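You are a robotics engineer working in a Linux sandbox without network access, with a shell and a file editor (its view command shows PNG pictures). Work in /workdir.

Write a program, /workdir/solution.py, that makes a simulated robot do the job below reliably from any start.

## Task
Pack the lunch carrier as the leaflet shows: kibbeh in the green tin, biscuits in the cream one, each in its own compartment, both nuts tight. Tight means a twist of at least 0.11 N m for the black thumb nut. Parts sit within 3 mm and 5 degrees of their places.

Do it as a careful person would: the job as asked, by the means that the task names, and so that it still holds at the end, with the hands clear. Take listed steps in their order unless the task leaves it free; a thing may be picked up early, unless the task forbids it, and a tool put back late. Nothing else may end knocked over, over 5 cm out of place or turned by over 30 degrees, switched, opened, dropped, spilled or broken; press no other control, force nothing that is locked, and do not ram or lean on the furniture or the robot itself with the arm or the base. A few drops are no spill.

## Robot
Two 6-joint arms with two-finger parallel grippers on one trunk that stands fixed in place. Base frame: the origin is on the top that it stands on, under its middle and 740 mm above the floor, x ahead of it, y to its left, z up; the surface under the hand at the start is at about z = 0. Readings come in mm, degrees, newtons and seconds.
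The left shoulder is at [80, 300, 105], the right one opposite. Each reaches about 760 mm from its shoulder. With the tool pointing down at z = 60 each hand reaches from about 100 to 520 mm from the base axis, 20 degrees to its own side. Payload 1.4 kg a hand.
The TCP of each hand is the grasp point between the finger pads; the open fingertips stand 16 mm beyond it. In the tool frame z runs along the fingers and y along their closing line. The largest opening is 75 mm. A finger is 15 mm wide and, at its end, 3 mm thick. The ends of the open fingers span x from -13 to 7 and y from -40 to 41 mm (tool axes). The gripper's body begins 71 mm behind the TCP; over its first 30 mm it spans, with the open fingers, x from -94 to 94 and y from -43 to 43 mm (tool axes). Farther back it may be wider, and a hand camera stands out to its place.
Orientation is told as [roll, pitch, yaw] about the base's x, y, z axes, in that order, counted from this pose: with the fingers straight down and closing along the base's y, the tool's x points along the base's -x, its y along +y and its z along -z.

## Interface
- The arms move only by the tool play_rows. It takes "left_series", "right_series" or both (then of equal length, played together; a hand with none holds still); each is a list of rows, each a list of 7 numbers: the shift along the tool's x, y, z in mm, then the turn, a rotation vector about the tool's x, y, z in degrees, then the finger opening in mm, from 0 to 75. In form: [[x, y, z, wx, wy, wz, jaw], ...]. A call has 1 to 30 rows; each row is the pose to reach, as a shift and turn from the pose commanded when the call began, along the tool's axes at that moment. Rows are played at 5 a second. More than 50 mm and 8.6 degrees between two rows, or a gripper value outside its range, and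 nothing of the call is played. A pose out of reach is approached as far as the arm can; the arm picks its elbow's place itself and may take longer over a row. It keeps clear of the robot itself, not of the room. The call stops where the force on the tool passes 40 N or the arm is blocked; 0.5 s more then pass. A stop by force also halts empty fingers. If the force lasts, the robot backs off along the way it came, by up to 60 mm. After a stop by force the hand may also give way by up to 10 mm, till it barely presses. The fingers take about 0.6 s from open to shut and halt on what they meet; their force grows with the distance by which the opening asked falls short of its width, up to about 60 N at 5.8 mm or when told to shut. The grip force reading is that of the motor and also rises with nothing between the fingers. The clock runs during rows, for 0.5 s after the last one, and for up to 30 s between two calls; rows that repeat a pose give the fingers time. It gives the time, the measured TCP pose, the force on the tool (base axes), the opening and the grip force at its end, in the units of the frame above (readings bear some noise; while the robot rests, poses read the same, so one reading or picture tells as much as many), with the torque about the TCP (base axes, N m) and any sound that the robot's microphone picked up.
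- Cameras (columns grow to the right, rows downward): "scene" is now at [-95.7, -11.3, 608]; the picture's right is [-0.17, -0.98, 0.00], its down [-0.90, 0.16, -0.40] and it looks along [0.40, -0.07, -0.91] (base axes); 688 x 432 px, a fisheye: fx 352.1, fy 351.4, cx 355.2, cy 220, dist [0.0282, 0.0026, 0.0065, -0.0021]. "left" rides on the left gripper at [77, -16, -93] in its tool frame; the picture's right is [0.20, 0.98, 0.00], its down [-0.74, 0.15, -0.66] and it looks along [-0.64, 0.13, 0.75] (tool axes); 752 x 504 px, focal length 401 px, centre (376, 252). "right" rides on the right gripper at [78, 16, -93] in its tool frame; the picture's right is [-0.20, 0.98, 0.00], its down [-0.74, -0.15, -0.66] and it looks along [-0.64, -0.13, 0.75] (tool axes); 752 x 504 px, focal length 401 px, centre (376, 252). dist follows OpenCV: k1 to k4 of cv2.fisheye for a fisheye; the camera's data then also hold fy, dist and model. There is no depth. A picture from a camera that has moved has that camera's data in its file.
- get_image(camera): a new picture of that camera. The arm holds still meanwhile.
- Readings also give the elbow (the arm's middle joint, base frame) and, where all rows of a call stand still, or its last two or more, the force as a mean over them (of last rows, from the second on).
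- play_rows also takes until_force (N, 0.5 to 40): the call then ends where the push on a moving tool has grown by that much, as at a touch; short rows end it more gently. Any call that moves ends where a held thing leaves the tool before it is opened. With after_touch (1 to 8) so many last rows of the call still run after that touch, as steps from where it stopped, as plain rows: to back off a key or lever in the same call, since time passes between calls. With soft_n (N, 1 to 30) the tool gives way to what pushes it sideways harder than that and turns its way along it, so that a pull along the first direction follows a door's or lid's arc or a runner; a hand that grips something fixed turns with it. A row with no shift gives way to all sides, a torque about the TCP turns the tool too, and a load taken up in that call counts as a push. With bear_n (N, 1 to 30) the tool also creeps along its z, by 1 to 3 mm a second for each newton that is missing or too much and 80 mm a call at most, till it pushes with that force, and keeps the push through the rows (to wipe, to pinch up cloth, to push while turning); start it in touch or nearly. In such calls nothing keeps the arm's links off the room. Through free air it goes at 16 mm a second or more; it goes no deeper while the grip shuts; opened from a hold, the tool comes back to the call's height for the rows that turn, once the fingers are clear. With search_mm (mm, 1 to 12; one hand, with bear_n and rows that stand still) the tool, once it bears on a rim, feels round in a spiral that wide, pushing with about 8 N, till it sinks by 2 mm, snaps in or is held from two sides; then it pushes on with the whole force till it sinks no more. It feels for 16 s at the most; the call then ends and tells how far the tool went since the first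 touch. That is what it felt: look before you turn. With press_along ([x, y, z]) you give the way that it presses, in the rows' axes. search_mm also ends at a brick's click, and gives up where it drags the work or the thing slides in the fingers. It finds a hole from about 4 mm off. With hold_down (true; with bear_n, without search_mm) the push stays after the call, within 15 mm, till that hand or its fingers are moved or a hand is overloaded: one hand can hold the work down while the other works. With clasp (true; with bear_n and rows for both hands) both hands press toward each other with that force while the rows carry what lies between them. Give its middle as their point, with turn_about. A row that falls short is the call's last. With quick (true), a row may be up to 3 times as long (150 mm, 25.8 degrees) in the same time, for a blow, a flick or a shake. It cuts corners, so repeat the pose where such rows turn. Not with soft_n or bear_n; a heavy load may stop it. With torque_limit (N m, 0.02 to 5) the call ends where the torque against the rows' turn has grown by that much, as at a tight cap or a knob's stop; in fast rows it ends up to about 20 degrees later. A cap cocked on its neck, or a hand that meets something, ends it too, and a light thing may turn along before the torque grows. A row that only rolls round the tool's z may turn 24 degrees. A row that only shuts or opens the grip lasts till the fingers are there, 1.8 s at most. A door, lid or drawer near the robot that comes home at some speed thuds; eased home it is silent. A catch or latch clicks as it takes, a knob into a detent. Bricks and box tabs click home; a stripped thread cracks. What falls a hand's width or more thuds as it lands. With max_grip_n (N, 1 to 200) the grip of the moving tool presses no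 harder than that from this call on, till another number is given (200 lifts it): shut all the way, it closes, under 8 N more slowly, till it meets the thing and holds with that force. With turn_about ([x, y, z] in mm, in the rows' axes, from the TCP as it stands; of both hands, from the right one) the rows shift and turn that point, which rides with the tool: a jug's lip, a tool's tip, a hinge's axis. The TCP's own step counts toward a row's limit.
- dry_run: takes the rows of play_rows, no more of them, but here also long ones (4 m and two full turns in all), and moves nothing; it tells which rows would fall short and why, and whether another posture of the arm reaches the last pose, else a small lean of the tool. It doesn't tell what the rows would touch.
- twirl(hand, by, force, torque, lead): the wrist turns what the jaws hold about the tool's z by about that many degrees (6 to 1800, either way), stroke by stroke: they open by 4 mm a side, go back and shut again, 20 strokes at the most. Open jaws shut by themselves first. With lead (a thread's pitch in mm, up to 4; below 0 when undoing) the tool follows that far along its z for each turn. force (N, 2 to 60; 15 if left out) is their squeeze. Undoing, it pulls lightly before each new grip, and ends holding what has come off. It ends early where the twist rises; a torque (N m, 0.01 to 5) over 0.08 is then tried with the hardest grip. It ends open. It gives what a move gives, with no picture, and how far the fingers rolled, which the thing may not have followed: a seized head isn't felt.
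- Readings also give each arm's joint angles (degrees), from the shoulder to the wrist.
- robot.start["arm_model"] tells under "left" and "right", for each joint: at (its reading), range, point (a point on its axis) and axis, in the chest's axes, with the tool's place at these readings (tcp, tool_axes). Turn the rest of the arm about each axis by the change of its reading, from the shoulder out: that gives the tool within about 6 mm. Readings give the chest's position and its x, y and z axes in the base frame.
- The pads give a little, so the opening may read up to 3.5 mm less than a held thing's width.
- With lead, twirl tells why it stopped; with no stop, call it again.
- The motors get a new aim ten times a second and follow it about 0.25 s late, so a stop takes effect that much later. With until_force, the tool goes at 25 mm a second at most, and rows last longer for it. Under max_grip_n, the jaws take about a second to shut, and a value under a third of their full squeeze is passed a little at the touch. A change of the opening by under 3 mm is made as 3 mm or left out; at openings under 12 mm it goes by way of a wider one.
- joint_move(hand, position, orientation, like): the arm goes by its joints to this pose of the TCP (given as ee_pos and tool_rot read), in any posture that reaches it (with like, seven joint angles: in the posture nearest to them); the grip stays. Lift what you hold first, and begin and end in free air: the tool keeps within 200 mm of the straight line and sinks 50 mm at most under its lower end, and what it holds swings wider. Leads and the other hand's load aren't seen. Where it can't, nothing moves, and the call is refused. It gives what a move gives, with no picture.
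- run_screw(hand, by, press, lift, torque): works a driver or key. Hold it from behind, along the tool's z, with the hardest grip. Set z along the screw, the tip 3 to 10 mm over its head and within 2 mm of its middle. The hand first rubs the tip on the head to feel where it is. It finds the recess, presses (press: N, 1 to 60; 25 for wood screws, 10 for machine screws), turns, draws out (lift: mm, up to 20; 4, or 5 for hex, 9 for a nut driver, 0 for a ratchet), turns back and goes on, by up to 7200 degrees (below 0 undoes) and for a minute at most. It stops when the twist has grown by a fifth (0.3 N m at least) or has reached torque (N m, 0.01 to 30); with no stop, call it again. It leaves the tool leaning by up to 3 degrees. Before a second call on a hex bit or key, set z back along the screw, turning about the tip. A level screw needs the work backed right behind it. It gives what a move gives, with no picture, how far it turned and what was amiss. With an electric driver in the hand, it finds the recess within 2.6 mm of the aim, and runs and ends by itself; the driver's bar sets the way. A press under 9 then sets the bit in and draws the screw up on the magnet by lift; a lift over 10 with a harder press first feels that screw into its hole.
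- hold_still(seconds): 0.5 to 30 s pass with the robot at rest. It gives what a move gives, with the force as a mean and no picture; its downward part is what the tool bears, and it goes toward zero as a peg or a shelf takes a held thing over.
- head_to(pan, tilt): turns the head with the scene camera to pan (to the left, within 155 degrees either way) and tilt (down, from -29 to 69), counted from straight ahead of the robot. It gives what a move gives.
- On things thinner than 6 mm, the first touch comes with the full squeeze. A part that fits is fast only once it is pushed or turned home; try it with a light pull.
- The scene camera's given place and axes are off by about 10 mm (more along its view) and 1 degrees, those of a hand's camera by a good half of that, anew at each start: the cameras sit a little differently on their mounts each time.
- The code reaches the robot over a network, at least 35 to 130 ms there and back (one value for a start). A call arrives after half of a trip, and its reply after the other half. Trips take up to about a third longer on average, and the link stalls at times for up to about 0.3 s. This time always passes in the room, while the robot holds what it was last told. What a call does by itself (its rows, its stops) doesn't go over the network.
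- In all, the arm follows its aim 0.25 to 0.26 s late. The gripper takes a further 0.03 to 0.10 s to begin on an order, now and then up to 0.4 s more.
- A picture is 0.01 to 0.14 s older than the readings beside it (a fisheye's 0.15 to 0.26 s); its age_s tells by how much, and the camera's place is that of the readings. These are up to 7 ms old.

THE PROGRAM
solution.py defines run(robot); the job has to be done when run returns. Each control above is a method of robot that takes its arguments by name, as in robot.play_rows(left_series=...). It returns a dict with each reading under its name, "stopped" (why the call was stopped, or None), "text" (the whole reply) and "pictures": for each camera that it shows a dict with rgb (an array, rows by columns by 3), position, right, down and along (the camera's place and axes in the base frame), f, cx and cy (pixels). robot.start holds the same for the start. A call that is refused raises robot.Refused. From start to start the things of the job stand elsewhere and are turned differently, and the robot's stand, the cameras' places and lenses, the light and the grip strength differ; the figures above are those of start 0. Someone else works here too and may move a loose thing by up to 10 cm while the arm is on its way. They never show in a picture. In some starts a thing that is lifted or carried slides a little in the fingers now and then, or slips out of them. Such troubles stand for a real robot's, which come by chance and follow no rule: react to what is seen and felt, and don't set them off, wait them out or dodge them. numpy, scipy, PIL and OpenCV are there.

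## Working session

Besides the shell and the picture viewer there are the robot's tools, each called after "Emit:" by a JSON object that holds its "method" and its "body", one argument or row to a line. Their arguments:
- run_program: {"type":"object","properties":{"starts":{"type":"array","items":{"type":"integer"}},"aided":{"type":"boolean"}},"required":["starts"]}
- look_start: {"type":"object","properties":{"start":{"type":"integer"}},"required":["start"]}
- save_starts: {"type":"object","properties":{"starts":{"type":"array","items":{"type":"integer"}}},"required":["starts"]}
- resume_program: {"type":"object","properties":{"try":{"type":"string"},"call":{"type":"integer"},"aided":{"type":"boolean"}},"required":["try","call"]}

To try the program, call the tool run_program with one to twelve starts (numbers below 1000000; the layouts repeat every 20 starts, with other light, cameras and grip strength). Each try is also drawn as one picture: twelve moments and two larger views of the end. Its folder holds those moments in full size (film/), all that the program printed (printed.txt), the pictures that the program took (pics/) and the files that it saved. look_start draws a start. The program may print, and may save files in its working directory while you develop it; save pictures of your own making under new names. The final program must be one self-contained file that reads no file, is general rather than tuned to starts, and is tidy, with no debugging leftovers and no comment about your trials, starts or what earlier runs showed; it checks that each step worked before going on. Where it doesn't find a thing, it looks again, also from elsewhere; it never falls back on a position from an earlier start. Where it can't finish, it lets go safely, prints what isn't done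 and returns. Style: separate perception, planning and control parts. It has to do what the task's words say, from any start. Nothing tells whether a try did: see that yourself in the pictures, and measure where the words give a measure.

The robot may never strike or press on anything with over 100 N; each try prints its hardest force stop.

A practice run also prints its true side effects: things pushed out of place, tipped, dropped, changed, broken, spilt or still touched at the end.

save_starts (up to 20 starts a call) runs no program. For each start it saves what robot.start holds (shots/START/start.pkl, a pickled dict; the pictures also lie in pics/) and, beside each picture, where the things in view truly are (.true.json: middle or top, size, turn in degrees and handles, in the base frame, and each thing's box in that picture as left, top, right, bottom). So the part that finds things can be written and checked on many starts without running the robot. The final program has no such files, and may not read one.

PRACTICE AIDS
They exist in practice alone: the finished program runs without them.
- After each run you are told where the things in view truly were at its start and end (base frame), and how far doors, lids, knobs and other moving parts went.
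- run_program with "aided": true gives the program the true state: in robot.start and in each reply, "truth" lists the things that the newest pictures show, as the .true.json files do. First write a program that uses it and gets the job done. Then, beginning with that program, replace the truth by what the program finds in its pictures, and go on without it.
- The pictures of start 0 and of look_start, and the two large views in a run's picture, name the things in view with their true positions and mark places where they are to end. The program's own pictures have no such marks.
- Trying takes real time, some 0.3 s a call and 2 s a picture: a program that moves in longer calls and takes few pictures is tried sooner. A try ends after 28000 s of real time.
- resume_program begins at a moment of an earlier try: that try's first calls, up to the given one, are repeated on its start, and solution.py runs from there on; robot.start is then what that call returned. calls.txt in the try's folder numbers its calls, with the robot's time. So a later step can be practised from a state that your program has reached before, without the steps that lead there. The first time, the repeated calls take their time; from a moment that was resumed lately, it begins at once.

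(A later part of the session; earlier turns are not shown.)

```bash
cd /workdir; cat src/f_planning.py
```

```text
# ======================================================================================
# Planning
# ======================================================================================

@dataclass
class Handling:
    """How the fingers take a kind of thing.

    holds are the places for the pads, as x, y and the tool's yaw in the thing's axes; tip_height is that
    of the fingertips above its underside; gaps are the least and the most that the fingers read on it;
    force limits their squeeze, and on brittle things they feel their way; food is let go a little above
    its seat, by drop; blindness is the cost of seating a part with only one post in view.
    """
    holds: tuple
    tip_height: float
    leans: tuple
    gaps: tuple
    opening: int
    release: int
    force: float = 200.0
    brittle: bool = False
    drop: float = 0.0
    blindness: float = 0.0


ON_AXIS = ((0, 0, 0),)
TIN_HANDLING = Handling(((0, -20, 90), (-20, 0, 0)), 6.5, (-12, 0, 12, 24, 34), (0.8, 5), 20, 16, blindness=2.0)
HANDLING = {GREEN_TIN: TIN_HANDLING, CREAM_TIN: TIN_HANDLING,
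            KIBBEH: Handling(ON_AXIS, 7, (-20, 0, 12, 24, 34), (28, 36), 46, 40, force=4, drop=2),
            BISCUIT: Handling(ON_AXIS, 4.5, (-20, 0, 12, 24, 34), (30.4, 36), 46, 39, brittle=True, drop=3.5),
            LID: Handling(ON_AXIS, 13, (0, 12, 24, 34), (17, 25), 44, 34, blindness=0.7),
            HANDLE: Handling(ON_AXIS, 34, (0, 12, 24, 34, 44), (12, 18), 38, 30),
            NUT: Handling(ON_AXIS, 6, (-38, -30, -15, 0, 15, 25, 35), (22, 28), 42, 36)}
TIPPING_LEANS = (-38, -30, -15, 0, 15, 30, 38)
RIGHTED = 24.0
PARKED = np.array([-35.0, -30, 75, 80, 90, 0])
HOVER = 9.0
STROKE_STEP = 8.0
DEAD_END = 1000.0


def grasp_at(point, yaw, lean, depth=5.0):
    """The tool's pose with a point between the pads, this far beyond the TCP."""
    turn = tool_turn(yaw, lean)
    return pose_of(turn, point - depth * turn[:, 2])


@functools.lru_cache(maxsize=None)
def standing_grasps(kind):
    """The tool's poses on a thing that stands, in the thing's axes."""
    handling = HANDLING[kind]
    poses = [grasp_at(np.array([x, y, 0.0]), yaw, lean) for x, y, yaw in handling.holds for lean in handling.leans]
    return [shift(z=handling.tip_height - finger_shape(0).lowest(pose)) @ pose for pose in poses]


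def lying_grasps(thing):
    """The tool's poses, in the thing's axes, that let it be tipped upright about the fingers' closing line."""
    yaws = bearing(thing.pose[:3, 2]) + np.arange(0, 360, 30 if tilt_of(thing.pose) > 150 else 180)
    waist = apply(thing.pose, [0, 0, 13.3])
    poses = [grasp_at(waist, yaw, lean, 9.0) for yaw in yaws for lean in TIPPING_LEANS]
    return [inverse(thing.pose) @ shift(z=max(thing.bottom + 3 - finger_shape(0).lowest(pose), 0)) @ pose
            for pose in poses]


def way_to(thing, grasp):
    """The tool's poses for taking a thing: where it looks at it, where it hovers and where it grips."""
    gripping = thing.pose @ grasp
    hovering = shift(z=thing.top + 8 - finger_shape(0).lowest(gripping)) @ gripping
    return [hovering @ shift(z=-35), hovering, gripping]


def way_into(frame, seat, goal, hold):
    """The tool's poses for seating a part: where it arrives, where it hovers and where it lets go."""
    rise = seat.entry + HOVER - seat.pose[2, 3]
    return [frame.pose @ shift(z=height) @ goal @ inverse(hold) for height in (rise + 7, rise, HANDLING[seat.kind].drop)]


def held_across(goal, hold):
    """Whether the hand camera looks across the posts' line, and so sees both posts, when a part is at its goal."""
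    return abs(wrap(yaw_of(goal @ inverse(hold)), 180)) > 45


def segment_distances(points, segments):
    """For each segment, given by its two ends, the distance of each point."""
    offsets, ways = points - segments[:, :1], segments[:, 1:] - segments[:, :1]
    shares = np.clip((offsets * ways).sum(-1) / length(ways) ** 2, 0, 1)
    return length(offsets - shares[..., None] * ways)


class Room:
    """Judges the poses of one arm by its joints' limits and by what stands in the way.

    BULGES are spheres round the left hand, as middle and radius, that the robot keeps off its links and stands, and
    further off the other hand; daring takes them to be that much smaller, and leaves it to the robot to refuse.
    """

    BULGES = np.array([(-54, 0, -75, 115), (-3, 52, -62, 63), (-3, -52, -62, 63), (2, 40, -5, 57), (2, -40, -5, 57),
                       (81, -20, -128, 66)], float)
    LIFTED = np.array([0.0, -12, 85, 80, 90, 0])
    LIFTS = (0.0, 0.1, 0.22, 0.4, 0.65, 1.0)

    def __init__(self, calibration, obstacles, setbacks, daring, beside):
        self.calibration = calibration
        self.kinematics = calibration.kinematics
        self.obstacles = obstacles
        self.setbacks = setbacks
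        self.bulges = self.BULGES[:, :3] * [1, self.kinematics.sign, 1]
        hand = apply(self.kinematics.forward(beside), self.bulges[[0, -1, 3, 4]])
        places = self.kinematics.joint_places(beside)
        other_arm = np.array([*zip(places, places[1:]), hand[:2], hand[2:]]) * [1, -1, 1]
        self.links = np.concatenate([[[(60, y - 69, 41), (60, y + 69, 41)] for y in (300, -300)], other_arm])
        self.radii = self.BULGES[:, 3] - 3 - daring + np.array([0, 0, 0, 0, 0, 0, 70, 30])[:, None]

    def strain(self, poses):
        """A cost that grows toward the joints' limits, with the tool's lean and where the same has failed before."""
        margin = np.inf
        for pose in poses:
            margin = min(margin, self.kinematics.margin(self.calibration.joints_for(pose)))
            if margin < 2:
                return np.inf
        failures = sum(not apart(pose, poses[-1], 20, 14) for pose in self.setbacks)
        return 12 / margin + ((180 - tilt_of(poses[-1])) / 30) ** 2 + 2 * failures

    def clearance(self, joints, gap, load=None):
        """How far the hand, and its load as shape and pose in the hand, keep from everything."""
        pose = self.calibration.pose_at(joints)
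        points = self.obstacles[np.all(np.abs(self.obstacles[:, :2] - pose[:2, 3]) < 230, 1)]
        links = np.concatenate([[self.kinematics.joint_places(joints)[:2]], self.links])
        distances = [HAND.clearance(pose, points), HAND.lowest(pose), finger_shape(gap).clearance(pose, points) + 6,
                     np.min(segment_distances(apply(self.kinematics.forward(joints), self.bulges), links) - self.radii)]
        if load:
            distances.append(load[0].clearance(pose @ load[1], points))
        return min(distances)

    def crowding(self, poses, gap, least=7.0):
        """A cost that grows as the hand comes near to things."""
        nearest = least + 18
        for pose in poses[::-1]:
            nearest = min(nearest, self.clearance(self.calibration.joints_for(pose), gap))
            if nearest < least:
                return np.inf
        return 12 / (nearest - least + 4) - 12 / 22

    def cheapest(self, options, gap, least=7.0):
        """The least cost, and its label, among options that each hold an extra cost, poses and a label."""
        best = (np.inf, None)
        for cost, poses, label in sorted(((extra + self.strain(poses), poses, label) for extra, poses, label in options),
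                                         key=lambda option: option[0]):
            if cost >= best[0]:
                break
            best = min(best, (cost + self.crowding(poses, gap, least), label), key=lambda pair: pair[0])
        return best

    def exits(self, joints):
        """Ways out of a posture, each with its cost: straight up if need be, then toward the lifted or the parked one."""
        pose = self.calibration.pose_at(joints)
        for height in (0, 20, 45):
            raised = self.calibration.joints_for(shift(z=height) @ pose) if height else joints
            if height == 0 or self.kinematics.margin(raised) > 0:
                for cost, change in [(share, share * (self.LIFTED - raised)) for share in self.LIFTS] + [(1.2, PARKED - raised)]:
                    yield cost + height / 100, [joints, raised, raised + change * [0, 1, 1, 1, 1, 0]]

    def route(self, start, goal, gap, load=None, berth=20.0):
        """Postures that lead from one to another, lifted no more than is needed to keep clear; or None."""
        floor = 45.0 if load else 68.0

        def state(joints):
            pose = self.calibration.pose_at(joints)
            lowest = min([finger_shape(gap).lowest(pose)] + ([load[0].lowest(pose @ load[1])] if load else []))
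            return pose[:3, 3], np.array([self.clearance(joints, gap, load), lowest])

        ends = [(place, np.minimum(spare - 30 / berth, (berth / 3, floor))) for place, spare in (state(start), state(goal))]

        @functools.lru_cache(maxsize=None)
        def clear(first, second):
            first, second = np.array(first), np.array(second)
            for share in np.linspace(0, 1, 2 + int(np.abs((second - first) * [1, 1, 1, 0.6, 0.5, 0.35]).max() / 2)):
                place, spare = state(first + share * (second - first))
                needed = np.min([(berth, floor)] + [least + (berth / 100, 0.2) * length((place - end)[None, :2])
                                                    for end, least in ends], 0)
                if np.any(spare < needed):
                    return False
            return True

        for (_, leaving), (_, arriving) in sorted(itertools.product(self.exits(start), self.exits(goal)),
                                                  key=lambda pair: pair[0][0] + pair[1][0] + max(pair[0][0], pair[1][0])):
            postures = leaving + arriving[::-1]
            if all(clear(tuple(postures[leg]), tuple(postures[leg + 1])) for leg in (0, 4, 1, 3, 2)):
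                return postures
        return self.route(start, goal, gap, load, berth / 2) if berth > 10 else None

    def viewpoints(self, point, distances, floor):
        """Postures, with the fingertips above a height, from which the hand camera sees a point."""
        found = []
        azimuth = bearing(point - self.kinematics.base)
        for turn, lean, distance in itertools.product((0, -35, 35, -70, 70, -100, 100), (10, -10, -25, 25, 40), distances):
            pose = pose_of(tool_turn(azimuth + turn, lean))
            camera = pose @ self.calibration.mount
            pose = shift(*(point - apply(camera, distance * unit(np.array([0, -0.17, 1]))))) @ pose
            joints = self.calibration.joints_for(pose)
            if (self.kinematics.margin(joints) > 5 and finger_shape(75).lowest(pose) > floor
                    and self.clearance(joints, 75) >= 30):
                found.append(joints)
        return found


@dataclass
class Pick:
    cost: float
    side: str
    thing: Thing
    grasp: np.ndarray


@dataclass
class Threading:
    """The arm that turns a nut, its grasp, and the nut's yaws through one stroke."""
    cost: float
    side: str
    grasp: np.ndarray
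    yaws: np.ndarray


class Planner:
    """Chooses arms, grasps and places from what is known of the scene."""

    def __init__(self, scene, calibrations):
        self.scene = scene
        self.calibrations = calibrations
        self.setbacks = {side: [] for side in SIDES}

    def room(self, side, without=None, daring=0.0, beside=PARKED):
        return Room(self.calibrations[side], self.scene.obstacles(without), self.setbacks[side], daring, beside)

    def tour(self, side, start):
        """Postures, as unlike as may be, from which a hand camera sees the frame and the nearest large things."""
        room = self.room(side)
        others = sorted((thing for thing in self.scene.loose if not thing.kind.small),
                        key=lambda thing: length(thing.middle - room.kinematics.base))
        chosen = []
        for thing, count in zip([self.scene.carrier.frame, *others], (4, 2, 2)):
            views = room.viewpoints(thing.middle, (230, 290), 95)
            for _ in range(min(count, len(views))):
                chosen.append(max(views, key=lambda view: min((length((view - other) * [1, 2, 1, 1, 1, 0.6])
                                                               for other in chosen), default=0)))
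        ordered = [start]
        while chosen:
            ordered.append(chosen.pop(int(np.argmin([np.abs(view - ordered[-1]).max() for view in chosen]))))
        return ordered[1:]

    def viewpoint(self, point, distances, joints):
        """The arm and the posture with which a point is seen best, or None."""
        found = [(self.room(side).strain([self.calibrations[side].pose_at(view)]) + np.abs(view - joints[side]).max() / 200,
                  side, view) for side in SIDES for view in self.room(side).viewpoints(point, distances, 70)[:12]]
        return min(found, key=lambda option: option[0])[1:] if found else None

    def vantage(self, side, beside):
        """A pose, beside a posture of the other arm, from which a hand camera sees the posts' tops slantwise; or None."""
        tops = self.scene.carrier.frame.pose @ shift(z=POST_TOP)
        backs = [(distance, pose_of(about_z(roll) @ rotation(aim), (0, 0, -distance)) @ inverse(self.calibrations[side].mount))
                 for distance in range(300, 421, 40) for roll in range(-30, 211, 30)
                 for aim in ((-16, 0, 0), (-9, 22, 0), (-9, -22, 0))]
        options = []
        for heading, dip, (distance, back) in itertools.product(range(0, 360, 15), (16, 26, 36), backs):
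            pose = tops @ pose_of(about_z(heading) @ about_y(90 + dip)) @ back
            slant = abs(abs(wrap(heading, 180)) - 55)
            if pose[2, 3] > POST_TOP and slant < 40:
                options.append((distance / 25 + (slant / 22) ** 2 + 400 / length(pose[:2, 3]), [pose], pose))
        return self.room(side, beside=beside).cheapest(options, 15, 20)[1]

    def picks(self, thing, without=None, joints=None, daring=0.0):
        """For each arm and way of holding, the best pick of a thing; joints are those of the arms that are at hand."""
        found = {}
        gap = HANDLING[thing.kind].opening
        grasps = standing_grasps(thing.kind) if thing.standing else lying_grasps(thing)
        turns = [upright((0, 0, 0), turn) for turn in (thing.kind.turns if thing.standing else (0,))]
        for side in SIDES:
            room = self.room(side, without or thing, daring)
            for number, grasp in enumerate(grasps):
                options = [(self.detour(side, joints, way[1]), way, turn @ grasp)
                           for turn in turns for way in [way_to(thing, turn @ grasp)]
                           if finger_shape(gap).lowest(way[-1]) > thing.bottom + 2]
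                cost, chosen = room.cheapest(options, gap)
                if chosen is not None:
                    found[side, number] = Pick(cost, side, thing, chosen)
        return found

    def detour(self, side, joints, pose):
        if joints and side not in joints:
            return 2.0
        goal = self.calibrations[side].joints_for(pose) if joints else None
        return 0.0 if goal is None else min(np.abs(goal - joints[side]).max() / 100, 0.5)

    def seating(self, side, kind, hold):
        """The cost of seating a part that is held so, with the seat and the part's pose in the frame's axes."""
        carrier = self.scene.carrier
        options = []
        for seat, turn in itertools.product(carrier.free_seats(kind), kind.turns):
            goal = seat.pose @ upright((0, 0, 0), turn)
            way = way_into(carrier.frame, seat, goal, hold)
            if tilt_of(way[-1]) > 130:
                options.append((0.0 if held_across(goal, hold) else HANDLING[kind].blindness, way, (seat, goal)))
        return self.room(side).cheapest(options, HANDLING[kind].release)

    def seatings(self, kind):
        return {(side, number): self.seating(side, kind, inverse(grasp))[0]
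                for side in SIDES for number, grasp in enumerate(standing_grasps(kind))}

    @staticmethod
    def direct(picks, seatings):
        """Those of a thing's picks from which it can be seated, with the cost of both."""
        return [Pick(pick.cost + seatings[key], pick.side, pick.thing, pick.grasp)
                for key, pick in picks.items() if pick.thing.standing and seatings[key] < np.inf]

    def next_pick(self, things, joints):
        """The best pick among things of one kind: one that leads to a seat, or a much easier one that leads nearer to it."""
        seatings = self.seatings(things[0].kind)
        for daring in (0.0, 6.0):
            choices = [self.picks(thing, None, joints, daring) for thing in things]
            best = min((pick for picks in choices for pick in self.direct(picks, seatings)),
                       key=lambda pick: pick.cost, default=None)
            limit = best.cost if best else DEAD_END
            for pick in sorted((pick for picks in choices for pick in picks.values()),
                               key=lambda pick: (self.least_tilt(pick) >= RIGHTED, pick.cost + self.least_tilt(pick) / 10)):
                spare = limit - pick.cost
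                if spare > 5 and self.stopover(pick.side, pick.thing, inverse(pick.grasp), seatings)[0] < spare:
                    return pick
            if best:
                return best
        return None

    @staticmethod
    def least_tilt(pick):
        """How nearly upright a thing can be set down from a pick."""
        return 0.0 if pick.thing.standing else min(tilt_of(pose_of(tool_turn(0, lean)) @ inverse(pick.grasp))
                                                   for lean in TIPPING_LEANS)

    def stopover(self, side, thing, hold, seatings=None):
        """The cost and the pose of setting a held thing down on the table, so that it can be seated or righted from there."""
        kind = thing.kind
        seatings = seatings or self.seatings(kind)
        room = self.room(side, thing)
        reach = length(kind.shape.corners[:, :2]).max()
        found = []
        for spot in self.scene.free_spots(reach + 12 if kind.small else reach - 15, thing):
            options = {}
            for pose in self.poses_on(spot, thing, hold):
                tilt = tilt_of(pose)
                rest = 0 if tilt < RIGHTED else 90 if abs(tilt - 90) < 22 else None
                if rest is not None and kind.shape.clearance(pose, room.obstacles) > 10:
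                    yaw = bearing(pose[:3, 2]) if rest else 0.0 if kind.round else yaw_of(pose)
                    way = [shift(z=45) @ pose @ inverse(hold), pose @ inverse(hold)]
                    options.setdefault((rest, round(yaw)), []).append((abs(tilt - rest) / 20 + rest / 10, way, pose))
            for (rest, yaw), ways in options.items():
                cost, pose = room.cheapest(ways, HANDLING[kind].opening)
                if pose is not None:
                    found.append((cost + length(spot[:2] - self.scene.carrier.frame.middle[:2]) / 100, pose,
                                  resting(kind, spot, rest, yaw, spot[2])))
        best, chosen = np.inf, None
        for cost, pose, rested in sorted(found, key=lambda option: option[0]):
            if cost + 3 > best:
                break
            picks = self.picks(rested, thing)
            onward = (self.direct(picks, seatings) if rested.standing else
                      [pick for pick in picks.values() if self.least_tilt(pick) < RIGHTED])
            cost += min([pick.cost for pick in onward], default=DEAD_END)
            if cost < best:
                best, chosen = cost, pose
        return best, chosen

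    @staticmethod
    def poses_on(spot, thing, hold):
        """The poses that a held thing can be given just above a spot: upright, or as the tool's lean allows."""
        yaws = range(0, 360, 30)
        turns = [about_z(yaw) for yaw in yaws]
        if len(thing.kind.tilts) > 1 and not thing.standing:
            turns = [tool_turn(yaw, lean) @ hold[:3, :3] for yaw in yaws for lean in TIPPING_LEANS]
        for turn in turns:
            middle = turn @ thing.shape.middle
            yield pose_of(turn, spot + [-middle[0], -middle[1], 1 - thing.shape.lowest(pose_of(turn))])

    def threading(self, nut):
        """The best way to turn a nut that is on its post, or None."""
        found = []
        for side, grasp in itertools.product(SIDES, standing_grasps(NUT)):
            room = self.room(side, nut)
            yaws = bearing(nut.middle - room.kinematics.base) + np.arange(120, -121, -STROKE_STEP)
            costs = []
            for yaw in yaws:
                way = [upright([*nut.pose[:2, 3], z], yaw) @ grasp for z in (THREAD_START + 26, NUT_SEAT)]
                cost = room.strain(way)
                costs.append(cost if cost == np.inf else cost + room.crowding(way, HANDLING[NUT].release))
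            off_centre = length(apply(grasp, -Kinematics.WRIST_TO_TCP)[:2])
            for count in (16, 11, 6):
                found += [Threading(max(costs[first:first + count]) + 20 / count + off_centre / 30, side, grasp,
                                    yaws[first:first + count]) for first in range(len(yaws) - count + 1)]
        best = min(found, key=lambda threading: threading.cost)
        return best if best.cost < np.inf else None
```

```bash
cd /workdir; cat src/g_control.py; cat dev/tail.py; cat exp/h2.py
```

```text
# ======================================================================================
# Control
# ======================================================================================

class Trouble(Exception):
    """A step did not go as planned."""


class Halt(Trouble):
    """The robot ended a move early."""


class Arm:
    """Moves one arm. Poses are true ones, unless they are called readings or commands."""

    ROW = np.array([30.0, 6.5])
    ROWS_PER_CALL = 26

    def __init__(self, robot, side):
        self.robot, self.side = robot, side
        self.calibration = Calibration(side)
        self.kinematics = self.calibration.kinematics
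        self.note(robot.start)
        self.command = self.reading
        self.calibration.home = self.joints
        self.jaw = 75.0
        self.hold = None

    def note(self, reply):
        roll, pitch, yaw = reply[f"{self.side}_tool_rot"]
        self.reading = pose_of(about_z(yaw) @ about_y(pitch) @ about_x(roll) @ TOOL_DOWN, reply[f"{self.side}_ee_pos"])
        self.gap = float(reply[f"{self.side}_finger_gap"])
        self.squeeze = float(reply[f"{self.side}_finger_force"])
        self.moment = float(reply[f"{self.side}_moment"][2])

    @property
    def joints(self):
        return self.kinematics.solve(self.reading)

    @property
    def pose(self):
        return self.calibration.true_pose(self.reading)

    def reading_for(self, pose):
        joints = self.calibration.joints_for(pose)
        if joints is None:
            raise Trouble(f"the {self.side} arm does not reach that far")
        return self.kinematics.forward(joints)

    def play(self, commands, jaws=None, **options):
        """Plays commanded poses, each with an opening, and raises Halt if the robot ends them early."""
        rows = list(zip(commands, jaws or itertools.repeat(self.jaw)))
        for first in range(0, len(rows), self.ROWS_PER_CALL):
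            batch = rows[first:first + self.ROWS_PER_CALL]
            series = [[*untwist(inverse(self.command) @ command).tolist(), float(jaw)] for command, jaw in batch]
            try:
                reply = self.robot.play_rows(**{f"{self.side}_series": series}, **options)
            except self.robot.Refused as refusal:
                raise Halt(str(refusal)) from refusal
            self.note(reply)
            self.command, self.jaw = batch[-1]
            reason = reply["stopped"] or next((f"{key}: {reply[key]}" for key in reply if "out of reach" in key), None)
            if reason or apart(self.command, self.reading, 15, 5):
                self.command = self.reading
            if reason:
                raise Halt(reason)

    def travel(self, postures, jaw=None):
        """Goes through postures, easing off and in."""
        postures = [self.kinematics.solve(self.command), *postures]
        joints = np.concatenate([np.linspace(first, second, 20) for first, second in zip(postures, postures[1:])])
        poses = [self.kinematics.forward(posture) for posture in joints]
        effort = np.cumsum([0] + [np.max(gap_between(*pair) / self.ROW) + 1e-6 for pair in zip(poses, poses[1:])])
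        count = int(effort[-1]) + 3
        strides = np.minimum(np.minimum(np.arange(count), np.arange(count)[::-1]) + 1, 3)
        marks = np.cumsum(strides) / strides.sum() * effort[-1]
        rows = np.stack([np.interp(marks, effort, column) for column in joints.T], 1)
        self.play([self.kinematics.forward(row) for row in rows], [jaw] * count if jaw else None)

    def move(self, pose, step=10.0):
        """Goes a short way in a straight line, allowing for the present lag."""
        end = nudged(self.command, nudge_between(self.reading, self.reading_for(pose)))
        count = int(np.max(np.array(gap_between(self.command, end)) / (step, 4))) + 1
        self.play([blend(self.command, end, (index + 1) / count) for index in range(count)])

    def rise(self, height):
        self.move(shift(z=height) @ self.pose)

    def descend(self, goal, step=3.0):
        """Goes down the vertical through a pose, steering by the readings; tells how far above it that ended."""
        height = self.pose[2, 3] - goal[2, 3]
        marks = [self.reading_for(shift(z=above) @ goal) for above in np.linspace(height, 0, int(abs(height) / step) + 2)]
        for here, ahead in zip(marks, marks[1:]):
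            error = nudge_between(self.reading, here)
            if -error[2] > 2.4 + 0.04 * (marks[0][2, 3] - here[2, 3]):
                break
            self.play([nudged(self.command, error * [0.7, 0.7, 0, 0.7, 0.7, 0.7] + nudge_between(here, ahead))])
        return self.pose[2, 3] - goal[2, 3]

    def rub(self, goal):
        """Slides what is held round on what has caught it, in widening circles, till it sinks to a pose; or False."""
        for radius in (1.5, 2.5, 3.5, 4.5):
            caught = self.pose[2, 3] - goal[2, 3]
            middle = self.reading_for(shift(z=caught - 2.5) @ goal)
            circle = [nudged(middle, np.array([radius * np.cos(angle), radius * np.sin(angle), 0, 0, 0, np.sin(2.5 * angle)]))
                      for angle in np.radians(np.arange(0, 721, 40))]
            self.play(circle + [middle])
            if self.pose[2, 3] - goal[2, 3] < caught - 1.2 and self.descend(goal, 2.0) < 2.6:
                return True
        return False

    @property
    def lag(self):
        """How far the command lies beyond the reading."""
        return nudge_between(self.reading, self.command)

    def sweep(self, poses, lag, **options):
        """Goes through poses, allowing for a lag that changes from the present one to this."""
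        shares = np.minimum(np.arange(1, len(poses) + 1) / 4, 1)
        self.play([nudged(self.reading_for(pose), self.lag + share * (lag - self.lag)) for pose, share in zip(poses, shares)],
                  **options)

    def open(self, jaw, **options):
        try:
            self.play([self.command], [jaw], **options)
        except Halt as halt:
            if "left the tool" not in str(halt):
                raise

    def grip(self, handling):
        """Shuts the fingers; False if they miss."""
        if handling.brittle:
            return self.feel_for(handling)
        self.open(0, max_grip_n=handling.force)
        return self.feels(handling)

    def feel_for(self, handling):
        """Shuts the fingers a little more at each try, from well open, till they just press; False if they miss.

        The gripper goes by whole millimetres from where it truly is, and makes up with a jerk for a shortfall
        of half a millimetre, so the opening is asked wider by a little less than that.
        """
        jaw, spare = handling.gaps[1] - 0.5, 0.38
        while jaw > handling.gaps[0] + 0.5:
            gap = self.gauge(handling)
            jaw = gap - int(gap - jaw + 1.2)
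            self.open(jaw + spare)
            if self.squeeze > 1.4:
                return True
            if self.gap > jaw + 0.6:
                jaw, spare = jaw + 1, spare - 0.12
        return False

    def gauge(self, handling):
        """Opens the fingers and tells how far, finer than it reads: each opening falls otherwise on the sensor's steps."""
        gaps = []
        for more in (2, 7, 1, 4, 0):
            self.open(self.gap + round(handling.release + more - self.gap), max_grip_n=handling.force)
            gaps.append(self.gap)
        errors = wrap(np.array(gaps) - self.gap, 1.0)
        return self.gap + (errors.min() + errors.max()) / 2

    def feels(self, handling):
        """Whether the fingers read as they do on such a thing."""
        return handling.gaps[0] <= self.gap <= handling.gaps[1]

    def shot(self):
        self.note(self.robot.hold_still(seconds=0.5))
        return Shot(self.robot.get_image(camera=self.side)["pictures"][self.side], self.reading, self.gap)

    def look(self):
        return self.calibration.picture(self.shot())


class Crew:
    """Both arms: one works, along clear routes, while the other is parked or looks on."""

    def __init__(self, robot, scene):
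        self.arms = {side: Arm(robot, side) for side in SIDES}
        self.scene = scene
        self.planner = Planner(scene, {side: arm.calibration for side, arm in self.arms.items()})

    @property
    def joints(self):
        return {side: arm.joints for side, arm in self.arms.items()}

    def partner(self, arm):
        return next(other for other in self.arms.values() if other is not arm)

    @contextlib.contextmanager
    def attempt(self, arm, pose=None):
        """Tells the planner if a step toward this pose fails, or else where, so that it tries another way next."""
        try:
            yield
        except Trouble:
            self.planner.setbacks[arm.side].append(arm.pose if pose is None else pose)
            raise

    def lead(self, arm, joints, jaw=None):
        load = None if arm.hold is None else (self.scene.held.shape, arm.hold)
        room = self.planner.room(arm.side, beside=self.partner(arm).joints)
        route = room.route(arm.joints, joints, round(max(jaw or 0, arm.gap)), load)
        if route is None:
            raise Trouble(f"the {arm.side} arm has no clear way")
        arm.travel(route[1:], jaw)

    def park(self, *sides):
        for side in sides or SIDES:
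            if np.abs(self.arms[side].joints - PARKED).max() > 3:
                self.lead(self.arms[side], PARKED)

    def go(self, arm, joints, jaw=None):
        self.park(self.partner(arm).side)
        self.lead(arm, joints, jaw)

    def reach(self, arm, pose, jaw=None):
        joints = arm.calibration.joints_for(pose)
        if arm.kinematics.margin(joints) < -1:
            raise Trouble(f"the {arm.side} arm does not reach that far")
        self.go(arm, joints, jaw)

# ---------------- development only ----------------
import pickle, time, traceback, sys
np.set_printoptions(suppress=True, precision=1, linewidth=200)
class Logged:
    def __init__(s, robot):
        s._r = robot; s.start = robot.start; s.Refused = robot.Refused; s.log = [dict(call='start', kw={}, out=s._strip(robot.start))]; s.truth = robot.start.get('truth'); s.time = 0
    def _strip(s, o):
        o = dict(o); o.pop('text', None) if not o.get('stopped') else None
        if o.get('pictures'): o['pictures'] = {k: {a: b for a, b in p.items() if a != 'rgb'} for k, p in o['pictures'].items()}
        return o
    def __getattr__(s, name):
        f = getattr(s._r, name)
        def call(**kw):
            try: o = f(**kw)
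            except s._r.Refused as e:
                s.log.append(dict(call=name, kw=kw, refused=str(e))); trace('REFUSED', e); raise
            for p in (o.get('pictures') or {}).values(): p['call'] = len(s.log)
            s.log.append(dict(call=name, kw=kw, out=s._strip(o))); s.time = o.get('time_s', s.time)
            if o.get('truth'): s.truth = o['truth']
            odd = {k: v for k, v in o.items() if v and (k in ('stopped', 'heard') or 'reach' in k)}
            if odd: trace('!!', odd)
            return o
        return call
    def things(s, name):
        t = s.truth or []; t = t['things'] if isinstance(t, dict) else t
        return [x for x in t if name in x['name']]
TRACE = open('trace.txt', 'w'); FITS = []; T0 = time.time()
def trace(*a): print(len(R.log)-1, f'{R.time:.0f}s', *a, file=TRACE, flush=True)
import base64
TN = {'frame': 'frame', 'green tin': 'enamel', 'cream tin': 'enamel', 'lid': 'lid', 'handle': 'handle', 'kibbeh': 'kibbeh', 'biscuit': 'biscuit', 'nut': 'nut'}
def versus(t):
    c = [x for x in R.things(TN[t.kind.name])]
    if not c: return f'{t.kind.name} {t.middle} t{tilt_of(t.pose):.0f}'
    x = min(c, key=lambda x: length(x['centre']-t.middle))
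    return f"{t.kind.name} err{t.middle-x['centre']}" + ('' if t.kind.round else f" y{wrap(yaw_of(t.pose)-x['yaw'],180):.1f}") + f" t{tilt_of(t.pose):.1f}/{x['tilt']}"
_pinit = Picture.__init__
def _pi(self, shot, *a, **k): _pinit(self, shot, *a, **k); self.call = shot.get('call', 0)
Picture.__init__ = _pi
_fit = fit
def fit(picture, things, doubt, others=()):
    before = [t.pose for t in things]; r = _fit(picture, things, doubt, others); who = sys._getframe(1).f_code.co_name
    if isinstance(things[0].kind, Kind):
        hand = picture.distortion is None
        FITS.append(dict(call=picture.call, who=who, pose=picture.pose, tool=picture.blockers[0][1] if hand else None, gap=2*picture.blockers[0][0].solids[0].corners[:, 1].min() if hand else 0, kinds=[t.kind.name for t in things], before=before,
                         after=[t.pose for t in things], others=[(t.kind.name, t.pose) for t in others], doubt=doubt, match=r.match, evidence=r.evidence))
        if who == 'fit_swung': FITS[-1]['who'] = who = sys._getframe(2).f_code.co_name; who = FITS[-1]['who'] = sys._getframe(3).f_code.co_name if who == 'refit' else who
        if hand and who not in ('observe', '<listcomp>', 'merit') and (who != 'identify' or r.overall > .45): trace(f' fit{len(FITS)-1}', who, f'm{r.overall:.2f}', versus(things[0]), *([versus(things[-1])] if len(things) > 1 else []))
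    return r
def traced(cls, name, after=None, before=None):
    f = getattr(cls, name)
    def g(self, *a, **k):
        if before: trace(name, before(self, *a, **k))
        try: r = f(self, *a, **k)
        except Exception as e:
            if not getattr(e, 'told', 0): trace('TROUBLE' if isinstance(e, Trouble) else 'ERROR', name, repr(e)[:300]); e.told = 1
            raise
        if after: trace(name, after(self, r, *a, **k))
        return r
    setattr(cls, name, g)
def snap(name):
    j = JOB[0]; car = j.scene.carrier
    SNAPS[len(R.log)-1] = dict(name=name, arms={s: dict(errors=a.calibration.errors, mount=a.calibration.mount, command=a.command, jaw=a.jaw, hold=a.hold) for s, a in j.crew.arms.items()}, head=j.lookout.head_error,
        loose=[(t.kind.name, t.pose, t.doubt) for t in j.scene.loose], held=j.scene.held and (j.scene.held.kind.name, j.scene.held.pose, None), clutter=j.scene.clutter,
        frame=car and car.frame.pose, seats=car and [(s.pose, s.thing is not None) for s in car.seats])
    return name
SNAPS = {}; JOB = []
_jinit = Job.__init__
def _ji(self, robot): _jinit(self, robot); JOB.append(self)
Job.__init__ = _ji
traced(Lookout, 'take_stock', lambda s, r, p: '; '.join(versus(t) for t in s.scene.things))
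traced(Lookout, 'search', None, lambda s, k: k.name)
traced(Adjustment, 'observe', lambda s, r, c, *a: f'{c.side} {r} {c.errors}')
traced(Packer, 'advance', None, lambda s, k: snap(k.name))
traced(Packer, 'choose', lambda s, r, t, j: f'{r.side} lean{180-tilt_of(r.thing.pose@r.grasp):.0f} cost{r.cost:.1f} at{r.thing.middle}')
traced(Packer, 'seat', None, lambda s, arm, seat, goal: f'{seat.pose[:3,3]} heading{yaw_of(goal@inverse(arm.hold)@pose_of(TOOL_DOWN)):.0f}')
traced(Packer, 'set_down', None, lambda s, arm: '')
traced(Arm, 'descend', lambda s, r, goal, *a: f'left {r:.1f} err{nudge_between(goal, s.pose)}')
traced(Arm, 'rub', lambda s, r, goal: f'{r} err{nudge_between(goal, s.pose)}')
traced(Packer, 'insert', lambda s, r, arm, seat, seated: f'{r} {untwist(inverse(seat.pose)@s.scene.carrier.local(s.scene.held.pose))[:3]}')
traced(Arm, 'grip', lambda s, r, h: f'jaw{s.jaw} gap{s.gap} f{s.squeeze}')
traced(Fastener, 'measure', lambda s, r, *a: f'h{s.height:.2f} y{r:.1f} z{s.place[2]:.1f} off{(inverse(s.seat.thing.pose)@s.arm.pose@inverse(s.threading.grasp))[:3,3]} ' + ' '.join(f"{x['name'][:5]}{x['centre']}y{x['yaw']}" for n in ('nut', 'frame') for x in R.things(n) if n != 'nut' or length(x['centre']-s.seat.thing.middle) < 20))
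traced(Fastener, 'stroke', lambda s, r, yaws, torque: f"{r} {torque} M{R.log[-1]['out'][s.arm.side+'_moment']} F{R.log[-1]['out'][s.arm.side+'_force']}")
traced(Fastener, 'approach', lambda s, r: f'{s.arm.side} lean{180-tilt_of(s.threading.grasp):.0f} x{len(s.threading.yaws)} lags {s.lags[0]} {s.lags[1]}', lambda s: snap('fasten'))
def restore(job, text):
    S = pickle.loads(base64.b64decode(text)); KN = {k.name: k for k in KINDS}; sc = job.scene
    sc.clutter = S['clutter']; sc.loose = [Thing(KN[k], T, d) for k, T, d in S['loose']]; sc.held = S['held'] and Thing(KN[S['held'][0]], S['held'][1]); sc.carrier = Carrier(Thing(FRAME, S['frame']))
    for seat, (T, full) in zip(sc.carrier.seats, S['seats']): seat.pose = T; seat.thing = Thing(seat.kind, T) if full else None
    sc.carrier.loosen(); job.lookout.head_error = S['head']
    for s, a in job.crew.arms.items():
        x = S['arms'][s]; a.calibration.errors = x['errors']; a.calibration.mount = x['mount']; a.command = x['command']; a.jaw = x['jaw']; a.hold = x['hold']
traced(Carrier, 'accept', lambda s, r, seat, t: f'{r} {untwist(inverse(seat.pose)@s.local(t.pose))}')
traced(Lookout, 'search_carrier', None, lambda s, k: k.name)
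traced(Job, 'recover', None, lambda s, t: repr(t)[:150])
traced(Job, 'give_up', None, lambda s: '')
traced(Fastener, 'tighten', lambda s, r, *a: f'{r}')
_run = run
def run(robot):
    global R
    R = Logged(robot)
    try: (globals().get('experiment') or _run)(R)
    except Exception: trace(traceback.format_exc()[-900:]); print(traceback.format_exc()[-300:])
    finally:
        trace(f'END real {time.time()-T0:.0f}s cpu {time.process_time():.0f}s'); pickle.dump(R.log, open('log.pkl', 'wb')); pickle.dump((FITS, SNAPS), open('fits.pkl', 'wb'))
def experiment(R):
    job = Job(R); job.persist(job.lookout.begin); crew, scene, packer = job.crew, job.scene, job.packer
    rng = np.random.default_rng(int(time.time()) % 9973)
    try:
        nuts = [t for t in scene.loose_ones(NUT) if t.middle[0] > 100]
        picks = [p for t in nuts for p in crew.planner.picks(t).values()]
        pick = min(picks, key=lambda p: p.cost); arm, thing = crew.arms[pick.side], pick.thing
        crew.reach(arm, way_to(thing, pick.grasp)[0], 42); ok = scene.examine(arm.look(), thing)
        crew.reach(arm, way_to(thing, pick.grasp)[1]); ok = ok and scene.examine(arm.look(), thing) and thing.standing
        if ok:
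            _, hov, grip = way_to(thing, pick.grasp); arm.descend(grip)
            w = 29.0; out = []
            for k in range(150):
                try:
                    arm.open(w + 6); g0 = arm.gap; aim = g0 - round(g0 - (w - 1.0)); off = rng.choice([0.1, 0.2, 0.3, 0.38])
                    arm.open(aim + off); f = arm.squeeze; out.append((g0, aim, off, arm.gap, f))
                    w = aim + 0.2 if f < .5 else (0.7 * w + 0.3 * (aim + f / 2.6) if f < 5 else w)
                except Halt as h: trace('halt', h)
            pickle.dump(out, open('trial.pkl', 'wb')); arm.open(42); arm.move(hov)
    except Exception as e:
        trace('trial failed', repr(e))
        with contextlib.suppress(Trouble): job.recover(e)
    try:
        job.pack(); job.fasten(); job.persist(crew.park); print('done')
    except Failure as failure:
        job.give_up(); print('Stopped', failure, job.undone())
```

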